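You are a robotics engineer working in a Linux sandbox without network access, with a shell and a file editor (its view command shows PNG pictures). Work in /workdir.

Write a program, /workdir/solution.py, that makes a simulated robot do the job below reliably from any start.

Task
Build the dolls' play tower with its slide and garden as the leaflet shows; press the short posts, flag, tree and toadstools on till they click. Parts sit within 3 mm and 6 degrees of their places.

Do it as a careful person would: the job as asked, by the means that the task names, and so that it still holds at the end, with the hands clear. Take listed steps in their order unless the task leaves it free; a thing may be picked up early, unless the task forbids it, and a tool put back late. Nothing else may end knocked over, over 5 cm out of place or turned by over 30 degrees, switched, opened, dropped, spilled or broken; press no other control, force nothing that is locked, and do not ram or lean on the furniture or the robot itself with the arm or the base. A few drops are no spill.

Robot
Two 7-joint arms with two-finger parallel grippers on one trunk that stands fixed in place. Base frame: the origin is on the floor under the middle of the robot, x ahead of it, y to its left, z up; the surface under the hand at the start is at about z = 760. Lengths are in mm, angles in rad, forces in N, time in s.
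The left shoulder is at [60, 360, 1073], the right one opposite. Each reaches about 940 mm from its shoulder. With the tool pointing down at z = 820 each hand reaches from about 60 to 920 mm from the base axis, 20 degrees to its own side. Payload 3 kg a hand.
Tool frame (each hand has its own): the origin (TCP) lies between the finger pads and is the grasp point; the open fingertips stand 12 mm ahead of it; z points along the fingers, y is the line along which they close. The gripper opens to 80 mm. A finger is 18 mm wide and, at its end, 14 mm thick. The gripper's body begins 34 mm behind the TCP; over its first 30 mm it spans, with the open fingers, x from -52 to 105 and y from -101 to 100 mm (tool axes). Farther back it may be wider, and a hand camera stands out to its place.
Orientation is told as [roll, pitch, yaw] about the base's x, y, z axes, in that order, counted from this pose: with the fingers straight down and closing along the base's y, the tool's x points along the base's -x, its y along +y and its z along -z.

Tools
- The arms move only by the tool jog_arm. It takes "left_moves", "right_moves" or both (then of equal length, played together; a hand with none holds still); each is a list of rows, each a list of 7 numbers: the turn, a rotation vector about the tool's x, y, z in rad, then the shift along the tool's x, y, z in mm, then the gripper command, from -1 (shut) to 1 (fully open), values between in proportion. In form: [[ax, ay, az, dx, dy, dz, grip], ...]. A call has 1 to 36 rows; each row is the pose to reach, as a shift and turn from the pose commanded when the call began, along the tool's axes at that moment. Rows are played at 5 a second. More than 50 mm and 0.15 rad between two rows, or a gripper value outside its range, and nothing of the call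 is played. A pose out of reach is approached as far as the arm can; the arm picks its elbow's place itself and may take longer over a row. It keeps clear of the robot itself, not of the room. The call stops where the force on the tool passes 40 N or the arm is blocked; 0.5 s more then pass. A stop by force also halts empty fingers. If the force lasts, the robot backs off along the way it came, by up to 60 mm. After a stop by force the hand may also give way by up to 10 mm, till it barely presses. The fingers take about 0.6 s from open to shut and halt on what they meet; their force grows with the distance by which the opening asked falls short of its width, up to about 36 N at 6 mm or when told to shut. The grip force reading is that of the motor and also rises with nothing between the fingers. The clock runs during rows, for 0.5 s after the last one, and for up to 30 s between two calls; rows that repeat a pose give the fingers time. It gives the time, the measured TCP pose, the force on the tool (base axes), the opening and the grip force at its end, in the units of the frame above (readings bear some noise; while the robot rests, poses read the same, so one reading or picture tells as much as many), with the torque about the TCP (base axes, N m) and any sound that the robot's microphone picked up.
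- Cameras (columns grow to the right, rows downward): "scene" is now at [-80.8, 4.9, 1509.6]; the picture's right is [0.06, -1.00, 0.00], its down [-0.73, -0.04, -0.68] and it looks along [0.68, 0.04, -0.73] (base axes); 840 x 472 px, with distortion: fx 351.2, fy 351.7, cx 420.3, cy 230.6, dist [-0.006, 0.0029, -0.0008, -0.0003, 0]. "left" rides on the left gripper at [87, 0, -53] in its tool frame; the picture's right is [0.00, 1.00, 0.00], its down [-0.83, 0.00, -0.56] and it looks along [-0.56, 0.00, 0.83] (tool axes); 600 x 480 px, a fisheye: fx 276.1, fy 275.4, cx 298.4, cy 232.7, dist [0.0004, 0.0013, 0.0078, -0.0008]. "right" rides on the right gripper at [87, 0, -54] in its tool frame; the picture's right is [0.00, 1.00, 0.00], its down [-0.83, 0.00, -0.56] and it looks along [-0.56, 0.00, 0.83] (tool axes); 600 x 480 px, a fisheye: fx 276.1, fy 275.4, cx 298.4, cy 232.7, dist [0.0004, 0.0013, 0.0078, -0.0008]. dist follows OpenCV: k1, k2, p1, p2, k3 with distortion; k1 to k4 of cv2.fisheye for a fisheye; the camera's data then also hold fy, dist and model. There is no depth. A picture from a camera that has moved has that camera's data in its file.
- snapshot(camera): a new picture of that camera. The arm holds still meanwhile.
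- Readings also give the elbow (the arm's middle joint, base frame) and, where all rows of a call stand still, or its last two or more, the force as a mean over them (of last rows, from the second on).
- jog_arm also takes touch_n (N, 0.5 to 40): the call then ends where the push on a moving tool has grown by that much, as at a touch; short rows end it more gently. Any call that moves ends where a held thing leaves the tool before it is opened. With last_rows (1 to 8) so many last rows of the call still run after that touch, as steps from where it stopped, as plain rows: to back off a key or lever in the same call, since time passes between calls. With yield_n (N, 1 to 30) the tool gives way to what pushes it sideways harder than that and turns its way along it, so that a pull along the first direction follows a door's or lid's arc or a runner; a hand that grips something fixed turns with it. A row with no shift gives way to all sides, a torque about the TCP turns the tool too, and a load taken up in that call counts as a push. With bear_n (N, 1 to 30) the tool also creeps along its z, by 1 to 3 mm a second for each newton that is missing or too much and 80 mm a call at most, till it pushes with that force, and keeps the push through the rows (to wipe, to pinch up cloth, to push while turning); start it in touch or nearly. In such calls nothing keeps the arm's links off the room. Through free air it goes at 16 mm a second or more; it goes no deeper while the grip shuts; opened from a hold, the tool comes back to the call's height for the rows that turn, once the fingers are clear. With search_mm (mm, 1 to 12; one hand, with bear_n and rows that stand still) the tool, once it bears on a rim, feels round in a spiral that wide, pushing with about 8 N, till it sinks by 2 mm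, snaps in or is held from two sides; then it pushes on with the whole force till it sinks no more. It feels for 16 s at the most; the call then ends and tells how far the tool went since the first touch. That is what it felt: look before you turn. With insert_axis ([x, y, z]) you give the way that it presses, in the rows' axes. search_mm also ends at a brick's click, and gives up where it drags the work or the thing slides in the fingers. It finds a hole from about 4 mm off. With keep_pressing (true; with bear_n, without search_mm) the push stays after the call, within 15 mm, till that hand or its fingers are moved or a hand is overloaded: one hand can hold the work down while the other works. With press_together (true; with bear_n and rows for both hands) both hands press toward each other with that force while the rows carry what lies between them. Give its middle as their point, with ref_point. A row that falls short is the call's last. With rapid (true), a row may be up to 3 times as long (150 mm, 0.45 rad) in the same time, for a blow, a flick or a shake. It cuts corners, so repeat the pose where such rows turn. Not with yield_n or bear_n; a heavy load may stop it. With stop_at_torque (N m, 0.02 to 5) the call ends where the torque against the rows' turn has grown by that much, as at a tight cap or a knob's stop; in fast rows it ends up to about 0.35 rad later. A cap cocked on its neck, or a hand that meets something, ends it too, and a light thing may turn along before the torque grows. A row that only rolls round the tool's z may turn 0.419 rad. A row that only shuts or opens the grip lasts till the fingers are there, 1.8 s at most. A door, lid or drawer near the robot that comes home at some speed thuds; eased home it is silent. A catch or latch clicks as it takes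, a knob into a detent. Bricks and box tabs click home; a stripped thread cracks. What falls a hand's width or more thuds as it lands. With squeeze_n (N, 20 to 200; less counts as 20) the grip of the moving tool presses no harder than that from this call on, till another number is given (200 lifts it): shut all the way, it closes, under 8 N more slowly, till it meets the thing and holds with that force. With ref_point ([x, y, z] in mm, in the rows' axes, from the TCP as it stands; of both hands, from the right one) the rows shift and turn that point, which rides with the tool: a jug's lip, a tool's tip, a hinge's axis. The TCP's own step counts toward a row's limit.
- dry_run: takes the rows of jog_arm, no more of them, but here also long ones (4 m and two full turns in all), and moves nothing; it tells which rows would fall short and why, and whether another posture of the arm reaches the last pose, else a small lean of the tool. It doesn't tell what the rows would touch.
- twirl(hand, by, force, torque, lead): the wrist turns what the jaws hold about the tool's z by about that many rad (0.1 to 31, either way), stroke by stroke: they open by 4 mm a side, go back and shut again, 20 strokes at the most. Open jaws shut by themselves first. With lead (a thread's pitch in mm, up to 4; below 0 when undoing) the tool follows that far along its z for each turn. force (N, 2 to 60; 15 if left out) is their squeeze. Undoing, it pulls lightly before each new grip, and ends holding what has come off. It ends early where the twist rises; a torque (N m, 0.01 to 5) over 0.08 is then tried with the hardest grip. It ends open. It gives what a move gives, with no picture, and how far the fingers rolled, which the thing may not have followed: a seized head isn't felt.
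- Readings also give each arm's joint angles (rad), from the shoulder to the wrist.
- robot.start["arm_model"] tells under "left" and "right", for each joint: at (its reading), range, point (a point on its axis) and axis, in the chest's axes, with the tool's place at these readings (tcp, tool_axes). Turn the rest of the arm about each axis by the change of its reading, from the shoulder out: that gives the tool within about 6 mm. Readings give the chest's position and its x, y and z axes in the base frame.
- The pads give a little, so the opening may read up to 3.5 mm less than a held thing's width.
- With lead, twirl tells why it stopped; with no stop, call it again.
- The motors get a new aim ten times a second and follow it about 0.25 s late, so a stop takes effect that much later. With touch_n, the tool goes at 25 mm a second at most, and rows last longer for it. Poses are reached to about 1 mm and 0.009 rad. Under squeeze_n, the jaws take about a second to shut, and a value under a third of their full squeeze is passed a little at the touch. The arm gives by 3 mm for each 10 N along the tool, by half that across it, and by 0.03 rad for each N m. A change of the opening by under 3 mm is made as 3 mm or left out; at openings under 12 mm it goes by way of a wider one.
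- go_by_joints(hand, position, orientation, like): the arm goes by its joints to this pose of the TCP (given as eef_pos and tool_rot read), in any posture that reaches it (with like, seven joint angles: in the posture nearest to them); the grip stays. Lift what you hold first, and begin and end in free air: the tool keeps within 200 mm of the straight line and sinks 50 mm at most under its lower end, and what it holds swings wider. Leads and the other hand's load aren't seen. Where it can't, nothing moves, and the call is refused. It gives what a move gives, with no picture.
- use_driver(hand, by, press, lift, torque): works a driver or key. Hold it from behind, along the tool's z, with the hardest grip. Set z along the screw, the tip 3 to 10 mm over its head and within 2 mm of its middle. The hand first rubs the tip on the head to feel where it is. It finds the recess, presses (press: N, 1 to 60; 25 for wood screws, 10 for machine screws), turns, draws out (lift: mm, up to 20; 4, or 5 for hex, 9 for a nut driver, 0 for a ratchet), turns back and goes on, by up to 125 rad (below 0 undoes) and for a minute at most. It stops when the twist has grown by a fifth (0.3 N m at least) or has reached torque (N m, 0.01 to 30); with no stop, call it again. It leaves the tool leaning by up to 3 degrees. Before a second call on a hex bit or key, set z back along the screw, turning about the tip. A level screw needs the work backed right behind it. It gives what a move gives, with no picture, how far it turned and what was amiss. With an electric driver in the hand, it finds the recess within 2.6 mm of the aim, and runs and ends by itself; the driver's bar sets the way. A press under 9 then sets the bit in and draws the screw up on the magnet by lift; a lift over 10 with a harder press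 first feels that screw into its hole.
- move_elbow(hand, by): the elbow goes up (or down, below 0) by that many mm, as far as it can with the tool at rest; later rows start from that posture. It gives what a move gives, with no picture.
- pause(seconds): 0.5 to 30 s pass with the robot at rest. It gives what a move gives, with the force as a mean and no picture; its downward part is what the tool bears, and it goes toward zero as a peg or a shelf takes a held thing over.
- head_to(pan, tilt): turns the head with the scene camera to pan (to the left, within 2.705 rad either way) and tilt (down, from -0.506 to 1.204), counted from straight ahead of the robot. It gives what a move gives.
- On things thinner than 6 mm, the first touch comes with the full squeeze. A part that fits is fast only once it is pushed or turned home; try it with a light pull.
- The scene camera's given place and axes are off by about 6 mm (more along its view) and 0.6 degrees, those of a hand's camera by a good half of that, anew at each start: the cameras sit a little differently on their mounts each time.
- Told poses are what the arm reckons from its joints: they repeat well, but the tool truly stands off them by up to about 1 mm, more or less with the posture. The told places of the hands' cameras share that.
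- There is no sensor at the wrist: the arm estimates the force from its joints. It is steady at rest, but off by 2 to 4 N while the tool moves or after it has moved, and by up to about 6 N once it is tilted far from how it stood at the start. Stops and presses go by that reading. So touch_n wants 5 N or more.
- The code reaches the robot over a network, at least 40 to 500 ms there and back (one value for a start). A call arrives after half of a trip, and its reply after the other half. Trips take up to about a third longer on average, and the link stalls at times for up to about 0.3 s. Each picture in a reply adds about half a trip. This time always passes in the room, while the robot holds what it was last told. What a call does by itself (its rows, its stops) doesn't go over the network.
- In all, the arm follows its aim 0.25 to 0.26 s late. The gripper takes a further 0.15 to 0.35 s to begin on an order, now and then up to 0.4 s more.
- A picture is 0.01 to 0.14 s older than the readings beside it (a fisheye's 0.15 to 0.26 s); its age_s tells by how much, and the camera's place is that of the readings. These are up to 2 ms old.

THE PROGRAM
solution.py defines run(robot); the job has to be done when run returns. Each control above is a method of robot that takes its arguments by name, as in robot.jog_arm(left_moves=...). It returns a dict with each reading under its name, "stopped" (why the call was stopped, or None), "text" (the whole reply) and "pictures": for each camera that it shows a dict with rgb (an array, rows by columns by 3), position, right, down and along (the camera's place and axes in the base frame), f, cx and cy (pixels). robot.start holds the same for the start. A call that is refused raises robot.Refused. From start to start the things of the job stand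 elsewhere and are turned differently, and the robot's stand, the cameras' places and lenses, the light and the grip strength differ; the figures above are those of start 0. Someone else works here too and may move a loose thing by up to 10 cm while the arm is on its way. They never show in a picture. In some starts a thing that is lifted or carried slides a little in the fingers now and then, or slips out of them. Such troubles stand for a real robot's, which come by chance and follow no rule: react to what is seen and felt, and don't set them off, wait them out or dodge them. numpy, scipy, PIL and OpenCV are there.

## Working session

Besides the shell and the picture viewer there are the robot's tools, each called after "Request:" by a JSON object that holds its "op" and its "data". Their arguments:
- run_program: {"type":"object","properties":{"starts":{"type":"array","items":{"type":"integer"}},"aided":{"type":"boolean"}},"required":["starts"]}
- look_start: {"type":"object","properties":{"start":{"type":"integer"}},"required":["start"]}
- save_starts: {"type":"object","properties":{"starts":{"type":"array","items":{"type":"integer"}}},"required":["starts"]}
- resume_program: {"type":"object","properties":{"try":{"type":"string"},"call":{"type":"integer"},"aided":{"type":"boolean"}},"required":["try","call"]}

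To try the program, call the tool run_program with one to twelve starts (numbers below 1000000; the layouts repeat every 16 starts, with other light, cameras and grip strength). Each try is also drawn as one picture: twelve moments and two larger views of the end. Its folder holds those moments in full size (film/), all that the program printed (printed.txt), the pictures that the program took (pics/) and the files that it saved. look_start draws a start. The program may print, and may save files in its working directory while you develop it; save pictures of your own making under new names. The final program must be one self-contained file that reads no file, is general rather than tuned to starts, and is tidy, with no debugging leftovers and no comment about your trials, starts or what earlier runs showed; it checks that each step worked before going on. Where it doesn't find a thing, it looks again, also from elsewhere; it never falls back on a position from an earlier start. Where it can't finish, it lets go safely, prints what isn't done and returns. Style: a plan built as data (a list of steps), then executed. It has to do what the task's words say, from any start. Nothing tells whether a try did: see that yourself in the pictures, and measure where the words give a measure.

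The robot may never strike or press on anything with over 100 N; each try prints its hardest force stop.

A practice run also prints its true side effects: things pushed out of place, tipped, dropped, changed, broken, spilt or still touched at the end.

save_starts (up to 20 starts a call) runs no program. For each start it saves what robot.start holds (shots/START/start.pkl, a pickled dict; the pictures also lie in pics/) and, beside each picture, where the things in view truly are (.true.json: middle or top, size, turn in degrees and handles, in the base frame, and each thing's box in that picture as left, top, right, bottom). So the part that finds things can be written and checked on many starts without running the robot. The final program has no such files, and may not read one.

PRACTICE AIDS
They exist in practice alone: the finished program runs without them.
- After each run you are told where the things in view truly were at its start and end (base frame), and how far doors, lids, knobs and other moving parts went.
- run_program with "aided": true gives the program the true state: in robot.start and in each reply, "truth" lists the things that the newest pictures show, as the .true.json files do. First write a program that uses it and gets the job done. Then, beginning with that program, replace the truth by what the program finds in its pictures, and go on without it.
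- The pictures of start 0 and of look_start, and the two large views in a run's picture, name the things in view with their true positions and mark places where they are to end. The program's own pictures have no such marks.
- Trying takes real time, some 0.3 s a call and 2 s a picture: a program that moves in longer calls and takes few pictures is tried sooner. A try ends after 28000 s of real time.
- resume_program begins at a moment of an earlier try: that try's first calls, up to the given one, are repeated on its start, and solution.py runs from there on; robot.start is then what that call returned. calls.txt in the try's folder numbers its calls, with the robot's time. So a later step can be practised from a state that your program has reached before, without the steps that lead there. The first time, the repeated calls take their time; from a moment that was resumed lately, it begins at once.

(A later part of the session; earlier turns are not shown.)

View /workdir/pics/v.png

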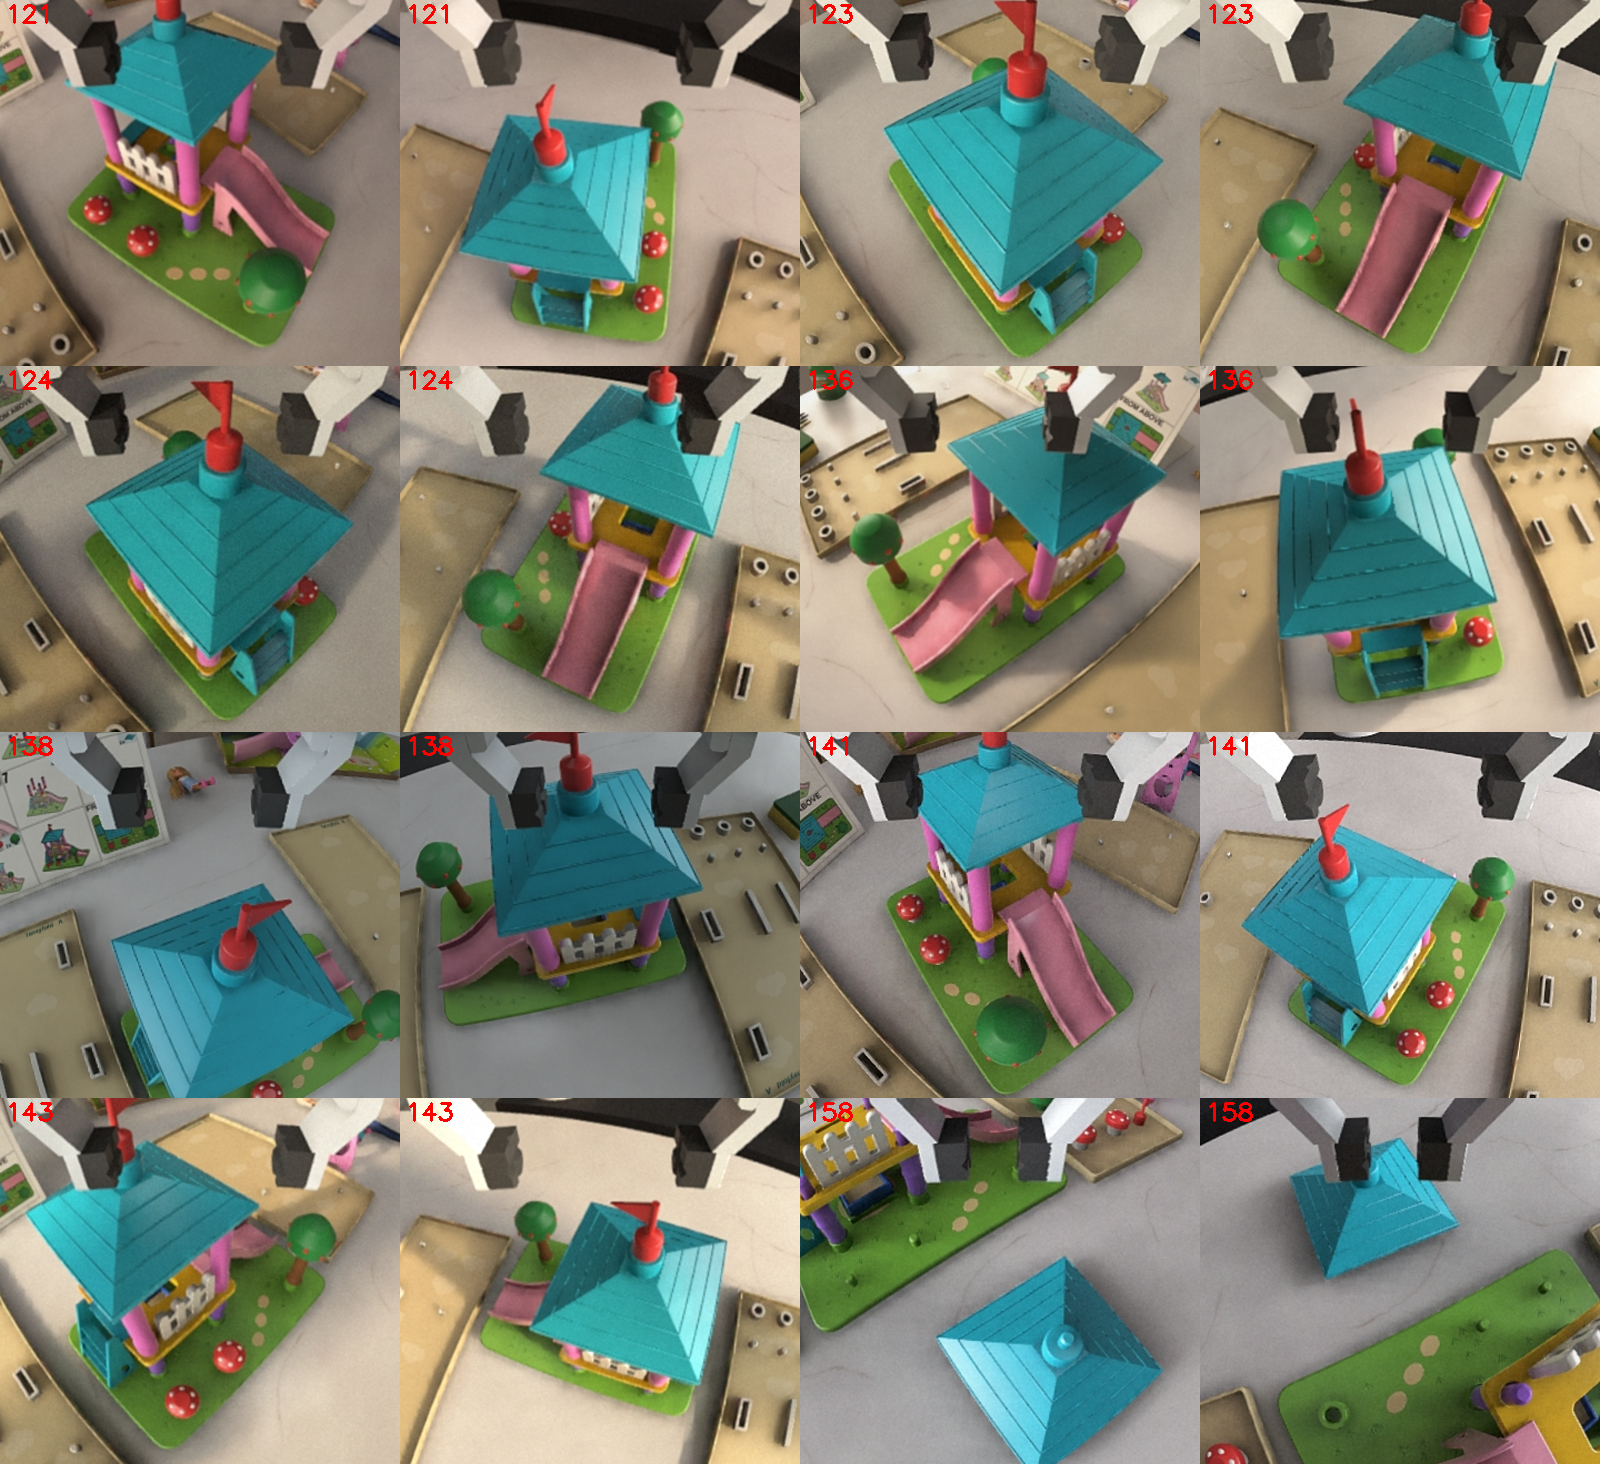

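```bash
cd /workdir && cat src/h_hands.py
```

```text
# ---------------------------------------------------------------------------
# Taking a part and setting it down
# ---------------------------------------------------------------------------

# How far a part may sit from its pose in the hand: as taken, after it has rolled, sunk or swung, and with the fingers open.
AS_TAKEN = (1, 0.7, 0.8, 0.01, 0.012, 0.03)
ROLLED = (1, 0.7, 0.8, 0.01, 0.012, 0.3)
SUNK = (1.5, 0.7, 8, 0.01, 0.02, 0.03)
SWUNG = (3, 0.7, 6, 0.02, 0.25, 0.05)
CLINGING = (5, 5, 3, 0.03, 0.03, 0.03)
ROLLS = [(0, 0, 0, 0, 0, angle) for angle in (0.2, -0.2)]
SWINGS = [(0, 0, z, 0, angle, 0) for z in (0, -10) for angle in (0, 0.35, -0.35, 0.7, -0.7)]
# How far the plate, and the parts that take another, may show from their poses.
PLATE_SEEN = (4, 4, 0.5, 0.002, 0.002, 0.03)
HOST_SEEN = (1.5, 1.5, 0.5, 0.004, 0.004, 0.02)
# How far a part that can roll may show from its seat, and the turn from which it is out of place there.
SWIVELLED = (3, 3, 3, 0.02, 0.02, 0.3)
ASKEW = 6 * DEG
# Places to try round a seat: toward the camera, where it judges worst, and across.
PECKS = [(0, 0, 0)] + [(sign * x, sign * y, 0) for x, y in ((1.8, 0), (0.9, 1.4), (0.9, -1.4), (3.6, 0), (0, 2.8), (2.7, 1.4),
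                                                            (2.7, -1.4), (1.8, 2.8), (1.8, -2.8)) for sign in (1, -1)]
IN_SEAT = 3.5
# A hand that turns by so much while it feels for the way in has sunk on one side of the part only.
TIPPED = 0.045
CLICK_FORCES = (18, 27, 33)
STRIP_FORCE = 34
# After so many setbacks in one grip, a part is just laid down.
HOPELESS = 4
CLOSE_VIEWS = [(75, 0, 170), (0, 0, 170), (-85, 5, 170), (-170, 5, 170)]


@dataclass
class Hold:
    """A part between the fingers."""
    arm: Arm
    part: Thing
    grip: Grip
    inside: np.ndarray        # the part's pose in the tool's frame
    taken: np.ndarray         # that pose when it was taken, or when it was last seen to have slid
    setbacks: int = 0
    clings: bool = False      # whether it has come along with the open fingers

    @property
    def pose(self):
        return self.arm.pose @ self.inside

    @property
    def width(self):
        return self.grip.pinch.width

    @property
    def load(self):
        return apply(self.inside, self.part.kind.solid.surface[::3])

    @property
    def firm(self):
        """Whether the fingers still stand as far apart as the part is wide."""
        return self.arm.width > max(self.width - 4, 0.5 * self.width)

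    def tool_for(self, seat, height):
        """The tool's pose at which the part stands at a height over a seat."""
        return shift(z=height) @ aligned(self.part.kind, seat, self.pose) @ inverse(self.inside)


class Handler(Surveyor):
    """Picks and places parts under the eye of the hand's camera."""

    aim = None                # the reach that a hand is on its way to

    def approach(self, part, reach):
        """Brings the open hand to a part, measuring on the way where it lies."""
        table, arm, self.aim = self.table, reach.arm, reach
        part.pose = reach.part
        relative = inverse(part.pose) @ reach.tool
        self.call_up(arm)
        arm.opening = reach.grip.opening
        ready = reach.tool @ STAND_OFF
        way = Planner(table).way_out(arm, ready, 60, arm.opening)
        self.travel(arm, way.pop())
        views = [self.look(arm)]
        table.review(views[-1], table.things)
        arm.ease(way + [part.pose @ relative @ STAND_OFF])
        views.append(self.look(arm))
        table.review(views[-1], [part])
        pose, result = table.fitted(views, part.kind, part.pose, (3, 3, 0.6, 0.003, 0.003, 0.1), (6, 3, 2), part)
        trace("part", result.values.round(2), round(result.share, 2), round(result.filled, 2), round(result.matched))
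        if result.good:
            part.pose = aligned(part.kind, pose, reach.part)
        elif result.filled < 0.35 or len(part.missed_from) < 2:
            part.miss(views[-1])
            part.lost = True
            raise Trouble(f"the {part.kind.name} does not show clearly")
        part.missed_from.clear()
        tool = part.pose @ relative
        arm.ease([tool @ shift(z=-36), tool], 8)

    def pick(self, part, take):
        arm, grip = take.arm, take.grip
        self.approach(part, take)
        arm.grip(0)
        if abs(arm.width + 0.5 - grip.pinch.width) > min(3.5, 0.6 * grip.pinch.width):
            raise Trouble(f"the fingers shut to {arm.width:.1f} mm")
        x, _, z = apply(inverse(arm.pose) @ part.pose, grip.pinch.point) - apply(inverse(grip.tool), grip.pinch.point)
        inside = shift(x, 0, z) @ inverse(grip.tool)
        self.hold, part.clicked, part.laid_out = Hold(arm, part, grip, inside, inside), False, False

    def snatch(self, part, take):
        """Takes a part by whatever comes between the pads, which serves only to lay it down elsewhere."""
        arm = take.arm
        self.approach(part, take)
        arm.grip(0)
        if arm.width < 1.5:
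            raise Trouble("the fingers shut on nothing")
        inside = inverse(arm.pose) @ part.pose
        self.hold = Hold(arm, part, replace(take.grip, pinch=Pinch((0, 0, 0), arm.width + 0.5)), inside, inside, HOPELESS)

    def lift(self):
        hold = self.hold
        hold.part.pose = hold.pose
        hold.arm.ease([shift(z=self.table.depth(hold.part) + LIFT) @ hold.arm.pose], 8)

    def inspect_hold(self, view):
        """Measures how the part sits between the fingers."""
        hold, kind = self.hold, self.hold.part.kind
        to_camera = inverse(view.pose) @ view.tool
        sights = self.table.sights([view], kind, view.tool @ hold.inside, hold.part)

        def inside(values):
            return hold.taken @ hold.grip.frame @ nudge(values) @ inverse(hold.grip.frame)

        def fitted(sigmas, reaches, start=None):
            return fit(sights, lambda values: [to_camera @ inside(values)] * len(sights), sigmas, reaches, start, 0.6)

        result = firm = fitted(AS_TAKEN, (6, 3, 2))
        for start in ROLLS * kind.rolls:
            other = fitted(ROLLED, (14, 6, 3, 2), start)
            if other.against(result.values) > 16 + 2 * result.against(other.values):
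                result = other
        for sigmas, start in [(SUNK, None)] + [(SWUNG, start) for start in SWINGS]:
            if start is None or not result.sure and not (kind.pale and result.good):
                other = fitted(sigmas, (30, 14, 6, 3, 2), start)
                if (other.against(result.values) > 8 + 2 * result.against(other.values)
                        and other.share > max(result.share - 0.03, min(2 * firm.share, 0.55)) and other.filled > result.filled - 0.1):
                    result = other
        trace("hold", *[f"{r.values[:3].round(1)} {(r.values[3:] / DEG).round(1)} {r.share:.2f} {r.filled:.2f} {r.matched:.0f}" for r in [firm] + [result] * (result is not firm)], "SLID" * (result is not firm))
        if not hold.firm or result.share < 0.28:
            raise Trouble("the part is not seen between the fingers")
        hold.inside = inside(result.values)
        if result is not firm:
            hold.taken = hold.inside
        hold.part.pose = hold.pose

    def measure_plate(self, views):
        """Brings the plate's pose up to date. Gives the shift by which the views show it off that level pose."""
        table = self.table
        table.review(views[-1], [table.plate])
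        pose, result = table.fitted(views, PLATE, table.plate.pose, PLATE_SEEN, (10, 5, 3, 2))
        trace("plate", result.values[:3], result.values[3:] / DEG, round(result.share, 2), round(result.matched))
        if not result.good and result.sought > 80 and table.plate.miss(views[-1]):
            raise Changed("the plate is not where it was")
        if not result.good or result.sought < 80:
            return np.eye(4)
        table.move_plate(pose)
        return pose @ inverse(table.plate.pose)

    def find_seat(self, views, step):
        """Where the part has to go, as the plate and the parts that take it show in the views."""
        table = self.table
        seat = self.measure_plate(views) @ table.seat(step)
        sights, poses = [], []
        for host in table.parts:
            if host.step and host.kind is step.host:
                found = table.sights(views, host.kind, host.pose, host)
                sights += found
                poses += [inverse(table.seat(step)) @ host.pose] * len(found)
        if not sights:
            return seat

        def poses_at(values):
            return [inverse(sight[0].pose) @ seat @ nudge(values) @ pose for sight, pose in zip(sights, poses)]

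        result = fit(sights, poses_at, HOST_SEEN, (10, 6, 3, 2))
        trace("host", result.values[:3], result.values[3:] / DEG, round(result.share, 2), round(result.matched))
        return seat @ nudge(result.values)

    def carry(self, move):
        """Brings the held part to just over its goal, measuring both on the way. Gives the goal's pose."""
        hold, step, self.aim = self.hold, move.step, move.put
        arm, travel = hold.arm, move.travel
        ready = shift(z=travel + LIFT) @ move.put.tool
        way = Planner(self.table, hold.part).way_out(arm, ready, 35, hold.width, hold.load)
        self.travel(arm, way[-1])
        views, goal = [], move.put.part
        for height in (None, travel + LIFT, travel + 4):
            if height:
                arm.ease([hold.tool_for(goal, height)], 12)
            views = views[-1:] + [self.look(arm)]
            self.inspect_hold(views[-1])
            if not height:
                self.table.review(views[-1], self.others())
            if step:
                goal = self.find_seat(views, step)
            trace("off", (hold.pose - goal)[:3, 3], round(offset_between(hold.part.kind, goal, hold.pose)[1] / DEG, 1))
            tool = hold.tool_for(goal, 0)
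            if not arm.reaches(tool, 5) or Planner(self.table, hold.part).room(arm, tool, hold.grip.opening)[0] < -2:
                raise Trouble("the hand has no room with the part as it sits in the fingers")
        return goal

    def line_up(self, seat, height):
        """Brings the held part exactly over a seat, coming down to it each time so that the joints rest alike."""
        hold = self.hold
        for _ in range(3):
            goal = hold.tool_for(seat, height)
            if np.linalg.norm((hold.pose - seat)[:2, 3]) < 0.35 and angle_between(goal, hold.arm.pose) < 0.007:
                break
            hold.arm.move([shift(z=5) @ goal, goal], 10)
        trace("lined", (hold.pose - seat)[:3, 3], round(angle_between(goal, hold.arm.pose) / DEG, 1))

    def sink(self, seat):
        """Lowers the held part till it touches. Gives its height over the seat."""
        hold = self.hold
        hold.arm.push(-UP * (max((hold.pose - seat)[2, 3], 0) + 6), 6)
        trace("sunk", (hold.pose - seat)[:3, 3], hold.arm.force)
        return (hold.pose - seat)[2, 3]

    def feel(self, seat, radius):
        """Lets the held part, which is in touch, feel round for its way in. Gives its height over the seat."""
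        arm = self.hold.arm
        before = arm.pose
        arm.play([before] * 2, bear_n=10, search_mm=radius, insert_axis=[float(v) for v in -before[2, :3]])
        trace("search", radius, (self.hold.pose - seat)[:3, 3], arm.reply["stopped"])
        if angle_between(before, arm.pose) > TIPPED:
            raise Trouble("the part has tipped over a rim")
        return self.sink(seat)

    def insert(self, seat, travel):
        """Lets the held part down into its seat; where it meets a rim, tries round about and then feels for it."""
        arm, lowest, highest = self.hold.arm, math.inf, travel
        across = turn(z=heading(arm.pose))
        for peck in PECKS:
            self.line_up(shift(*apply(across, peck)) @ seat, travel + 4)
            height = self.sink(seat)
            highest = max(highest, height)
            home = IN_SEAT + min(highest - travel, 4)
            if home < height < lowest - 0.4:
                lowest = height
                arm.press(12)
                height = self.sink(seat)
                if home < height < highest - 1.2:
                    height = self.feel(seat, 2)
            if height < home:
                return
        self.line_up(seat, travel + 4)
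        if self.sink(seat) > home and self.feel(seat, 5) > home:
            raise Trouble("the part does not go in")

    def click(self, arm, heard_before):
        """Presses harder and harder till a click is heard. Tells whether one was."""
        for force in CLICK_FORCES:
            if arm.clicks == heard_before:
                z0 = arm.pose[2, 3]  # dev
                arm.press(force)
                trace("pressed", force, round(arm.pose[2, 3] - z0, 1), arm.force)
        return arm.clicks > heard_before

    def centre(self, step):
        """Shifts the seated part, and with it the loose posts under it, to stand plumb over its place on the plate."""
        arm, error = self.hold.arm, (self.table.seat(step) - self.hold.pose)[:3, 3] * [1, 1, 0]
        if np.linalg.norm(error) > 1:
            arm.push(error * min(2.5 / np.linalg.norm(error), 1), 6)
            trace("centred", error, (self.table.seat(step) - self.hold.pose)[:3, 3])

    def release(self):
        """Opens the fingers and draws them back. Gives a view from there.

        A part that comes along is gripped again, and the next time the open fingers first push down to strip it off.
        """
        hold, self.hold = self.hold, None
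        arm, part = hold.arm, hold.part
        arm.grip(hold.grip.opening)
        if hold.clings and arm.push(-UP * 6, 6):
            arm.press(STRIP_FORCE)
            trace("stripped", arm.force, (hold.pose - part.pose)[:3, 3])
        arm.ease([arm.pose @ STAND_OFF])
        view = self.look(arm)
        _, stayed = self.table.fitted([view], part.kind, part.pose, SEATED, without=part)
        _, came = self.table.fitted([view], part.kind, hold.pose, CLINGING, (24, 12, 6, 3, 2), part)
        trace("released", *[f"{r.share:.2f} {r.filled:.2f} {r.matched:.0f}" for r in (stayed, came)])
        if (came.good and came.score > stayed.score or came.filled > stayed.filled + 0.3) and not part.clicked:
            arm.grip(0)
            if hold.firm:
                self.hold, hold.clings = hold, True
                hold.setbacks += HOPELESS // 2
                raise Changed(f"the {part.kind.name} clings to a finger")
            arm.grip(hold.grip.opening)
        return view

    def place(self, move):
        hold, step = self.hold, move.step
        arm, part = hold.arm, hold.part
        goal, heard_before = self.carry(move), arm.clicks
        if move.travel:
            self.insert(goal, move.travel)
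        else:
            self.sink(goal)
        if step and step.clicks:
            part.clicked = self.click(arm, heard_before)
        elif step:
            arm.press(9)
        if step and step.sways:
            self.centre(step)
        part.pose, part.doubt = aligned(part.kind, goal, hold.pose), 2.0
        view = self.release()
        if step:
            self.check_seat(part, step, arm, [view, self.look_across(arm, part)])
        elif lean(goal) > 0.01:
            part.pose, part.lost, part.laid_out = self.table.settled(part.kind, part.pose), True, True
        else:
            self.table.review(view, [part])

    def verdicts(self, views, placed):
        """Measures the (part, step) pairs that should be in their seats. Tells for each part in view whether it is."""
        table, found = self.table, {}
        offset = self.measure_plate(views)
        for part, step in placed:
            seat = aligned(part.kind, table.seat(step), part.pose)
            _, result = table.fitted(views, part.kind, offset @ seat, SEATED, (14, 8, 4, 2), part)
            trace("placed", step.name, result.values[:3], result.values[3:] / DEG, round(result.share, 2), round(result.filled, 2), round(result.matched), "plate", table.plate.pose[:3, 3])
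            shows = result.good or result.filled > 0.6 and (part.clicked or part.kind.pale and result.faint)
            if result.sought > 60:
                pose = table.perched(views, part, offset @ seat, varied(part.kind, seat, result.values))
                found[part] = table.sits(replace(part, pose=pose, lost=not shows), step)
        return found

    def check_seat(self, part, step, arm, views):
        """Makes sure that a part sits in its seat: by these views, or else by more from all round."""
        table = self.table
        part.pose = aligned(part.kind, table.seat(step), part.pose)
        first = self.verdicts(views, [(part, step)]).get(part)
        if not first:
            views = self.look_round(arm, part.middle, CLOSE_VIEWS)
            if not self.verdicts(views, [(part, step)]).get(part, first is None):
                pose, result = table.fitted(views, part.kind, part.pose, ANYHOW, (16, 8, 4, 2), part)
                part.step, part.pose, part.lost = None, table.perched(views, part, part.pose, pose), not result.good
                raise Trouble(f"the {part.kind.name} does not sit in its place")
        part.pose = aligned(part.kind, table.seat(step), part.pose)
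        if part.kind.rolls:
            fits = [table.fitted([view], part.kind, part.pose, SWIVELLED, (14, 8, 4, 2, 2), part)[1] for view in views]
            trace("twist", [(round(r.values[5] / DEG, 1), round(r.share, 2)) for r in fits])
            part.askew = abs(np.mean([result.values[5] for result in fits if result.sure] or [0])) > ASKEW

    def look_across(self, arm, part):
        """A view of a part that the hand has just left, from a quarter turn round."""
        spin = arm.spin(arm.pose) / DEG
        return self.look_round(arm, part.middle, [(spin - math.copysign(85, spin + 45), 5, 170)])[0]

    def press_home(self, part, step):
        """Presses with the fingertips on a part that stands in its seat but has not clicked."""
        planner = Planner(self.table, part)
        reaches = [planner.reach(arm, grip, part.kind, part.pose, LIFT) for arm in self.arms for grip in presses(part.kind)]
        reach = min(filter(None, reaches), key=lambda reach: reach.cost + reach.grip.cost, default=None)
        if not reach:
            raise Trouble(f"no hand can press on the {part.kind.name}")
        arm, heard_before = reach.arm, reach.arm.clicks
        self.approach(part, reach)
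        arm.push(-UP * 14, 6)
        part.clicked = self.click(arm, heard_before)
        arm.ease([arm.pose @ STAND_OFF])
        self.check_seat(part, step, arm, [self.look(arm), self.look_across(arm, part)])

    def lay_down(self):
        """Lays the held part on a bare piece of the table, leaning the hand where that helps to right it or to pry it off."""
        hold, table = self.hold, self.table
        arm, part = hold.arm, hold.part
        planner, held = Planner(table, part), np.vstack([hold.load, *hand_corners(hold.width)])
        options = []
        for tilt in np.arange(45 if hold.clings else -30, 61, 15) * DEG:
            attitude = turn(y=-tilt) @ FINGERS_DOWN
            lowest = apply(attitude, held)[:, 2].min()
            fall = apply(attitude, hold.load)[:, 2].min() - lowest
            merit = 8 * lean(part.kind.toppled(attitude @ hold.inside)) + fall / 4 + abs(tilt)
            for (cost, spot), yaw in product(table.free_spots(part)[:5], np.arange(8) * math.pi / 4):
                pose = turn(z=yaw) @ attitude
                pose[:3, 3] = spot - [*apply(pose @ hold.inside, part.kind.solid.middle)[:2], lowest - 5]
                options.append((merit + cost + planner.strain(arm, pose, hold.grip.opening, 50, math.inf), pose))
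        cost, pose = min(options, key=lambda option: option[0], default=(math.inf, None))
        if cost < math.inf:
            self.travel(arm, shift(z=50) @ pose)
        arm.touch(arm.path([shift(z=table.height - 10 - apply(arm.pose, held)[:, 2].min()) @ arm.pose], 2.0), 6)
        part.pose, part.lost, part.laid_out = hold.pose, True, False
        self.release()
        part.pose = table.settled(part.kind, part.pose)

    def recover(self, trouble):
        """Brings the hand that was at work into a safe state and sees what has become of the things near it."""
        hold, aim, self.aim = self.hold, self.aim, None
        if aim and not isinstance(trouble, Changed) and LEFT_THE_TOOL not in str(trouble):
            aim.arm.failures.append(aim.tool)
            if hold:
                hold.setbacks += 1
        if hold:
            hold.arm.grip(0)
            if hold.firm:
                self.lift()
                return
            self.hold, part = None, hold.part
            part.pose, part.lost = shift(z=self.table.height - hold.pose[2, 3]) @ hold.pose, True
        if aim:
            arm = aim.arm
            arm.grip(aim.grip.opening)
            if min(Planner(self.table).room(arm, arm.pose, arm.opening)) < 12:
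                arm.ease([arm.pose @ STAND_OFF])
            self.table.review(self.look(arm), self.others())
```

```bash
cd /workdir && cat src/c_vision.py; cat dev/c158.py dev/t158b.py dev/t158c.py
```

```text
# ---------------------------------------------------------------------------
# Pictures and fitting outlines to them
# ---------------------------------------------------------------------------

# Each colour's ranges of hue (degrees) and saturation.
COLOURS = {
    "red": [(-10, 13, 0.45, 2), (-5, 8, 0.3, 2)], "brown": [(13, 30, 0.3, 0.74), (13, 48, 0.46, 0.72)],
    "yellow": [(32, 60, 0.6, 2)], "sand": [(18, 62, 0.14, 2)], "lawn": [(71, 115, 0.3, 2)], "leaf": [(99, 150, 0.23, 2)],
    "teal": [(160, 204, 0.28, 2)], "blue": [(200, 236, 0.3, 2)], "purple": [(244, 294, 0.2, 2)],
    "magenta": [(298, 344, 0.26, 2)], "pink": [(-32, 14, 0.16, 0.56)],
}


def ramp(values, middle, width):
    return np.clip((values - middle) / width + 0.5, 0, 1)


def told_pose(picture):
    """The camera's pose as the robot tells it."""
    left, _, right = np.linalg.svd(np.array([picture["right"], picture["down"], picture["along"]], float).T)
    pose = shift(*picture["position"])
    pose[:3, :3] = left @ right
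    return pose


def white_balance(picture):
    """The gains that make the white palm at the picture's foot look white."""
    palm = np.median(np.asarray(picture["rgb"])[-40:-10, 200:-200, :3].reshape(-1, 3), axis=0) + 1
    return (palm.mean() / palm).astype(np.float32)


class View:
    """A hand camera's picture with its lens, its pose, and how likely each pixel has a colour."""

    def __init__(self, picture, arm):
        self.arm, self.told = arm, told_pose(picture)
        self.focal = np.array([picture["f"], picture.get("fy", picture["f"])], float)
        self.centre = np.array([picture["cx"], picture["cy"]], float)
        self.dist = np.array(picture.get("dist", np.zeros(4)), float)
        rgb = np.asarray(picture["rgb"], np.float32)[..., :3] / 255
        self.size = np.array(rgb.shape[1::-1])
        self.rgb = rgb * arm.white_balance
        self.narrow_white = False     # whether white counts only on narrow things that are lighter than what lies round them

    @property
    def pose(self):
        return self.told @ self.arm.mount

    def _bend(self, angle):
        square = angle * angle
        k = self.dist
        return 1 + square * (k[0] + square * (k[1] + square * (k[2] + square * k[3])))

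    def pixels(self, points):
        """Where points in the camera's frame show."""
        off = np.hypot(points[..., :1], points[..., 1:2]) + 1e-9
        angle = np.arctan2(off, points[..., 2:])
        return points[..., :2] / off * angle * self._bend(np.minimum(angle, 1.3)) * self.focal + self.centre

    def rays(self, pixels):
        """The directions in the camera's frame that show at these pixels."""
        flat = (pixels - self.centre) / self.focal
        bent = np.linalg.norm(flat, axis=-1, keepdims=True) + 1e-9
        angle = bent
        for _ in range(5):
            angle = bent / self._bend(angle)
        return np.concatenate([flat / bent * np.sin(angle), np.cos(angle)], -1)

    def shows(self, pixels, margin=4):
        inside = ((pixels > margin) & (pixels < self.size - 1 - margin)).all(-1)
        return inside & (np.linalg.norm((pixels - self.centre) / self.focal, axis=-1) < 1.05)

    @cached_property
    def coarse_rays(self):
        """The directions in the base frame that show at every fourth pixel."""
        return self.rays(np.mgrid[:self.size[1]:4, :self.size[0]:4][::-1].transpose(1, 2, 0) + 1.5) @ self.pose[:3, :3].T

    def depths(self, shape, pose):
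        """How far away a shape at a pose is along the coarse rays; infinite where they miss it."""
        eye, rays = apply(inverse(pose), self.pose[:3, 3]), self.coarse_rays @ pose[:3, :3]
        near = np.linalg.norm(np.cross(rays, shape.middle - eye), axis=-1) < shape.radius
        depths = np.full(near.shape, np.inf, np.float32)
        depths[near] = shape.entry(eye, rays[near])
        return depths

    def enlarged(self, coarse):
        return cv2.resize(coarse.astype(np.float32), tuple(map(int, self.size)))

    @cached_property
    def open_part(self):
        """1 where the picture shows the room, 0 outside the lens's circle and on the hand."""
        return self.enlarged(np.isinf(self.depths(self.hand, self.tool)) & self.shows(self.pixels(self.coarse_rays @ self.pose[:3, :3])))

    @lru_cache(maxsize=64)
    def likely(self, colour):
        """How likely each pixel has a colour; "bare" stands for those of the table, the trays and the plate."""
        if colour == "bare":
            return np.maximum.reduce([self.likely(one) for one in ("white", "sand", "lawn")])
        hue, saturation, value = cv2.split(cv2.cvtColor(cv2.GaussianBlur(self.rgb, (0, 0), 0.7), cv2.COLOR_RGB2HSV))
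        if colour in COLOURS:
            chance = ramp(value, 0.08, 0.06) * np.maximum.reduce([
                ramp(-np.abs(wrap(hue - (first + last) / 2, 360)), (first - last) / 2, 6)
                * ramp(saturation, least, 0.1) * ramp(-saturation, -most, 0.1) for first, last, least, most in COLOURS[colour]])
            if colour == "leaf":
                apples = cv2.dilate(self.likely("red"), np.ones((3, 3))) * cv2.dilate(chance, np.ones((9, 9)))
                chance = np.minimum(chance + apples, 1)
        elif colour == "white":
            chance = ramp(-saturation, -0.19, 0.1) * ramp(value, 0.28, 0.1)
        elif colour == "bright":
            palest = np.clip(0.75 * cv2.blur(saturation, (41, 41)), 0.19, 0.28)
            white = ramp(palest - saturation, 0, 0.08) * ramp(value, 0.22, 0.1)
            nearby = cv2.blur(value * white, (9, 9)) / (cv2.blur(white, (9, 9)) + 1e-3)
            chance = white * ramp(value / (nearby + 1e-3), 0.89, 0.12)
            if self.narrow_white:
                grey = cv2.GaussianBlur(self.rgb.min(2), (0, 0), 0.7)
                chance *= ramp(cv2.morphologyEx(grey, cv2.MORPH_TOPHAT, np.ones((27, 27))) / (grey + 1e-3), 0.12, 0.08)
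        else:
            chance = ramp(-value / (cv2.blur(value, (41, 41)) + 1e-3), -0.55, 0.3)
        return chance.astype(np.float32)


def sample(image, pixels):
    """The image's values at a two-dimensional array of pixels."""
    return cv2.remap(image, pixels.astype(np.float32), None, cv2.INTER_LINEAR)


@dataclass
class Edges:
    """Outline points of a model and the picture's edges that were found beside them."""
    points: np.ndarray
    normals: np.ndarray
    weights: np.ndarray
    focal: float
    sought: float = 0.0       # the length of the outline in view
    filled: float = 0.0       # of that, with the colour on its inside
    blind: float = 0.0        # of that, with the colour on both sides

    def misses(self, pose):
        """By how many pixels the points miss their edges, with the model at this pose in the camera's frame."""
        return (unit(apply(pose, self.points)) * self.normals).sum(1) * self.focal


def unhidden(rays, depths, blockers):
    """Which of a camera's rays get as far as their depths past the (shape, pose) blockers."""
    clear = np.ones(len(rays), bool)
    for shape, pose in blockers:
        back = inverse(pose)
        clear[clear] = shape.entry(back[:3, 3], rays[clear] @ back[:3, :3].T) > depths[clear] - 1
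    return clear


def find_edges(view, shape, colour, pose, reach, blockers=()):
    """Seeks the rim of a colour within reach (pixels) of the outline of a shape at a pose in the camera's frame."""
    points, tangents, outward = shape.outline(inverse(pose)[:3, 3])
    seen = apply(pose, points)
    tangents, outward = tangents @ pose[:3, :3].T, outward @ pose[:3, :3].T
    depth, rays = np.linalg.norm(seen, axis=1), unit(seen)
    pixels = view.pixels(seen)
    keep = view.shows(pixels)
    for side in (-0.008, 0.008):
        keep[keep] = unhidden((rays + side * outward)[keep], depth[keep], blockers)
    if not keep.any():
        return Edges(np.zeros((0, 3)), np.zeros((0, 3)), np.zeros(0), view.focal[0])
    points, tangents, outward, depth, rays, pixels = (a[keep] for a in (points, tangents, outward, depth, rays, pixels))
    lengths = np.minimum(np.linalg.norm(np.cross(rays, tangents), axis=1) / depth * view.focal[0], 3)
    across = unit(view.pixels(rays + 0.002 * outward) - pixels)

    pad = 9
    offsets = np.arange(-int(2 * reach) - pad, int(2 * reach) + pad + 1) / 2
    lines = pixels[:, None] + across[:, None] * offsets[:, None]
    likely = sample(view.likely(colour), lines)
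    summed = np.cumsum(likely, axis=1)
    spots = np.arange(pad, len(offsets) - pad)
    drop = (summed[:, spots - 1] - summed[:, spots - 5] - summed[:, spots + 4] + summed[:, spots]) / 4
    best = np.argmax(drop * (1 - 0.4 * (offsets[spots] / reach) ** 2), axis=1)
    row = np.arange(len(points))
    found = drop[row, best] > 0.35
    spot = spots[best]

    colours = sample(view.rgb, lines)[row[:, None], spot[:, None] + np.arange(-7, 8)]
    contrast = unit(colours[:, 2:5].mean(1) - colours[:, 10:13].mean(1))
    profile = (colours * contrast[:, None]).sum(2)
    slope = profile[:, :-4] + profile[:, 1:-3] - profile[:, 3:-1] - profile[:, 4:]
    peak = np.argmax(slope[:, 1:-1], axis=1) + 1
    before, at, after = (slope[row, peak + k] for k in (-1, 0, 1))
    found &= (at >= before) & (at >= after) & (at > 0.02)
    fine = 0.5 * (before - after) / np.minimum(before - 2 * at + after, -1e-6)
    offset = offsets[spot] + (peak - 5 + np.clip(fine, -1, 1)) / 2

    normals = unit(np.cross(view.rays(pixels + across * offset[:, None]), tangents))
    normals *= np.sign((normals * outward).sum(1))[:, None]
    filled = likely[:, (offsets > -3.2) & (offsets < -0.7)].max(1) > 0.5
    blind = ~found & (likely[:, np.abs(offsets) < 2.7].min(1) > 0.5)
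    return Edges(points[found], normals[found], lengths[found], view.focal[0], lengths.sum(), lengths @ filled, lengths @ blind)


@dataclass
class Fit:
    values: np.ndarray
    matched: float            # the length of the outline that lies on an edge
    sought: float             # the length of the outline in view
    share: float              # the matched part of the outline, leaving out where no edge could show
    filled: float             # the part of the outline with the colour on its inside
    against: Callable         # gives, for other values, the matched length that they would clearly miss

    @property
    def faint(self):
        return self.share > 0.28 and self.filled > 0.5 and self.matched > 100

    @property
    def good(self):
        return self.share > 0.45 and self.filled > 0.6

    @property
    def sure(self):
        return self.share > 0.65 and self.filled > 0.78

    @property
    def score(self):
        return self.matched * self.share * self.filled


def fit(sights, poses_at, sigmas, reaches=(8, 4, 2), start=None, swell=0.25):
    """Finds the values that lay outlines best on the pictures' edges.

    sights lists (view, shape, colour, blockers); poses_at(values) gives each sight's pose in its camera's
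    frame; sigmas tell how far from 0 each value is expected, and swell by how many pixels the whole outline
    may look larger or smaller than it is.
    """
    sigmas = np.append(sigmas, swell)
    values = np.zeros(len(sigmas)) if start is None else np.append(start, 0.0)
    for reach in reaches:
        edges = [find_edges(view, shape, colour, pose, reach, blockers)
                 for (view, shape, colour, blockers), pose in zip(sights, poses_at(values[:-1]))]
        lengths = np.concatenate([e.weights for e in edges])

        def misses(at):
            return np.concatenate([e.misses(pose) for e, pose in zip(edges, poses_at(at[:-1]))]) + at[-1]

        now = misses(values)
        slopes = np.column_stack([(misses(values + 1e-5 * step) - now) / 1e-5 for step in np.eye(len(values))])
        change = np.zeros(len(values))
        for scale in np.geomspace(reach / 1.5, max(reach / 5, 0.4), 6):
            weights = 0.3 * lengths / (1 + ((now + slopes @ change) / scale) ** 2) ** 2
            stiffness = slopes.T @ (slopes * weights[:, None]) + np.diag(sigmas ** -2)
            change = -np.linalg.solve(stiffness, slopes.T @ (weights * now) + values / sigmas ** 2)
        values = values + change
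    on_edge = lengths * (np.abs(misses(values)) < 1.2)
    sought, filled, blind = np.sum([(e.sought, e.filled, e.blind) for e in edges], axis=0)
    return Fit(values[:-1], on_edge.sum(), sought, on_edge.sum() / max(sought - blind, 0.6 * sought, 1), filled / max(sought, 1),
               lambda other: on_edge @ (np.abs(misses(np.append(other, values[-1]))) > 3))


def level_grid(step):
    """Points at z = 0 all over the part of the table that the arms may reach."""
    return np.stack(np.meshgrid(np.arange(250, 1050, step), np.arange(-700, 700, step), 0.0, indexing="ij"), -1)[:, :, 0]


def flat_guesses(views, kind, floor):
    """Lists (score, pose) where a large flat rectangle of the kind's colour may lie."""
    step, half = 5.0, kind.looks[0][0].high
    cells = level_grid(step) + UP * (floor + half[2])
    votes, voters = 0, 0.1
    for view in views:
        pixels = view.pixels(apply(inverse(view.pose), cells))
        shown = sample(view.open_part, pixels)
        votes += sample(view.likely(kind.colour) - 0.8 * view.likely("bare"), pixels) * shown
        voters += sample(view.likely("bare"), pixels) * shown
    span = np.arange(-46, 47) * step
    window = np.stack(np.meshgrid(span, span, 0.0, indexing="ij"), -1)[:, :, 0]
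    yaws = np.arange(0, math.pi, 3 * DEG)
    scores = []
    for yaw in yaws:
        outside = (np.abs(apply(turn(z=-yaw), window)[..., :2]) - half[:2]).max(-1)
        within, band = outside < 0, (outside > 3) & (outside < 18)
        scores.append(cv2.filter2D(votes / voters, -1, within / within.sum() - band / band.sum(), borderType=cv2.BORDER_CONSTANT))
    best, best_yaw = np.max(scores, axis=0), yaws[np.argmax(scores, axis=0)]
    peaks = np.argwhere((best == cv2.dilate(best, np.ones((25, 25), np.uint8))) & (best > 0.15))
    return [(float(best[i, j]), shift(*cells[i, j, :2], floor) @ turn(z=best_yaw[i, j] + flip))
            for i, j in peaks for flip in (0, math.pi)[:2 // kind.folds]]


def likely_cells(views, kind, cells, step):
    """Marks the cells of a level grid where the views show a patch of the kind's colour that is not too large."""
    radius = kind.solid.radius / step
    near, large = (np.ones((2 * int(size * radius) + 1,) * 2, np.uint8) for size in (0.45, 1.1))
    votes, voters = 0, 0
    for view in views:
        pixels = view.pixels(apply(inverse(view.pose), cells))
        shown = sample(view.open_part, pixels)
        patch = (sample(view.likely(kind.colour), pixels) * shown > 0.5).astype(np.uint8)
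        votes = votes + cv2.dilate(cv2.morphologyEx(patch, cv2.MORPH_TOPHAT, large), near) * shown
        voters = voters + shown
    return votes > np.maximum(0.6 * voters, 0.5)


def outline_scores(views, kind, pose, offsets, width):
    """How well the kind's outline parts its colour from the rest, at a pose shifted by each of the offsets."""
    shape = kind.looks[0][0]
    total, weight = 0, 0.3
    for view in views:
        in_camera = inverse(view.pose) @ pose
        shifts = offsets @ view.pose[:3, :3]
        middles = apply(in_camera, shape.middle) + shifts
        shown = sample(view.open_part, view.pixels(middles)[None])[0]
        points, _, outward = shape.outline(inverse(in_camera)[:3, 3], 30)
        if not shown.any() or not len(points):
            continue
        aside = outward * max(width, 1.5 * np.linalg.norm(middles[0]) / view.focal[0])
        pixels = view.pixels((apply(in_camera, np.vstack([points - aside, points + aside])) + shifts[:, None]).astype(np.float32))
        inner, outer = np.hsplit(sample(view.likely(kind.colour), pixels), 2)
        open_part = sample(view.open_part, pixels[:, len(points):])
        total = total + ((inner - outer) * open_part).mean(1) * shown
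        weight = weight + open_part.mean(1) * shown
    return total / weight + np.zeros(len(offsets))


def guesses(views, kind, rest, floor, allowed):
    """Lists (score, pose) where the kind may lie in a resting pose; floor and allowed are functions of points."""
    middle = apply(rest, kind.looks[0][0].middle)
    step = float(np.clip(kind.solid.radius / 16, 2.5, 8))
    cells = level_grid(step)
    cells[..., 2] = floor(cells) + middle[2]
    cells = cells[likely_cells(views, kind, cells, step) & allowed(cells)]
    folds = kind.folds if lean(rest) < 0.1 else 1
    yaws = np.arange(0, 2 * math.pi / folds, min(1.8 * step / kind.solid.radius, 0.3)) if folds else [0.0]
    tiles = np.unique(cells[:, :2] // (14 * step), axis=0, return_inverse=True)[1].ravel()
    found = []
    for tile in np.unique(tiles):
        spots = cells[tiles == tile]
        for yaw in yaws:
            pose = shift(*spots.mean(0)) @ turn(z=yaw) @ shift(*-middle) @ rest
            offsets = spots - spots.mean(0)
            scores = outline_scores(views, kind, pose, offsets, step)
            found.append((float(scores.max()), shift(*offsets[scores.argmax()]) @ pose))
    return found


def guesses_at(views, kind, spot):
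    """Lists (score, pose) for the kind in every attitude, with its middle near a spot."""
    shape = kind.looks[0][0]
    step = max(shape.radius / 8, 2.5)
    offsets = np.array(list(product(range(-2, 3), repeat=3))) * step
    found = []
    for attitude in kind.attitudes:
        pose = shift(*spot) @ attitude @ shift(*-shape.surface.mean(0))
        scores = outline_scores(views, kind, pose, offsets, step)
        found.append((float(scores.max()), shift(*offsets[scores.argmax()]) @ pose))
    return found


from core import *
import core
def load(path):
    b=Builder.__new__(Builder); b.__dict__.update(core._U(open(path,'rb')).load()); return b
def view(b,folder,name,width=17):
    f=f'/workdir/runs/{folder}/pics/{name}'; arm=b.arms['right' in name]
    v=View({**json.load(open(f+'.json')),'rgb':cv2.imread(f+'.png')[...,::-1]},arm); v.tool=v.told@inverse(arm.camera); v.hand=hand_in_view(width); return v
from frompics import *
folder='060_start158'
b,views,r=surveyed(folder,158)
del b.travel,b.look
for a in b.arms: a.robot=None
save_state(b,'/tmp/s158.pkl')
for p in b.table.parts:
    if p.kind is RAILING: print(p.pose[:3,3],heading(p.pose)/DEG,p.lost)
from c158 import *
b=load('/tmp/s158.pkl'); t=b.table
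rails=sorted((p for p in t.parts if p.kind is RAILING),key=lambda p:-p.pose[0,3]); rail=rails[0]; t.parts.remove(rails[1])
t.parts=[p for p in t.parts if p.kind is not DECK]
ims=[]
def show(names,narrow,sig=LYING):
    vs=[view(b,'060_start158',f'{n}_left') for n in names]
    for v in vs: v.narrow_white=narrow
    pose,r=t.fitted(vs,RAILING,rail.pose,sig,without=rail)
    print(names,narrow,r.values,'share %.2f filled %.2f matched %.0f sought %.0f'%(r.share,r.filled,r.matched,r.sought))
    for v in vs:
        _,r=t.fitted([v],RAILING,rail.pose,sig,without=rail); print('     ',r.values,'share %.2f filled %.2f matched %.0f sought %.0f'%(r.share,r.filled,r.matched,r.sought))
        ims.extend(both(v,RAILING,pose,size=(260,260),pad=22))
show([347,349],False,(3,3,.6,.003,.003,.1))
show([353,355,357,359],True)
t.parts=[p for p in t.parts if p.kind is not ROOF]
show([389,391,393,395],True)
show([399,401],False)
save('v',tile(ims,6))
```

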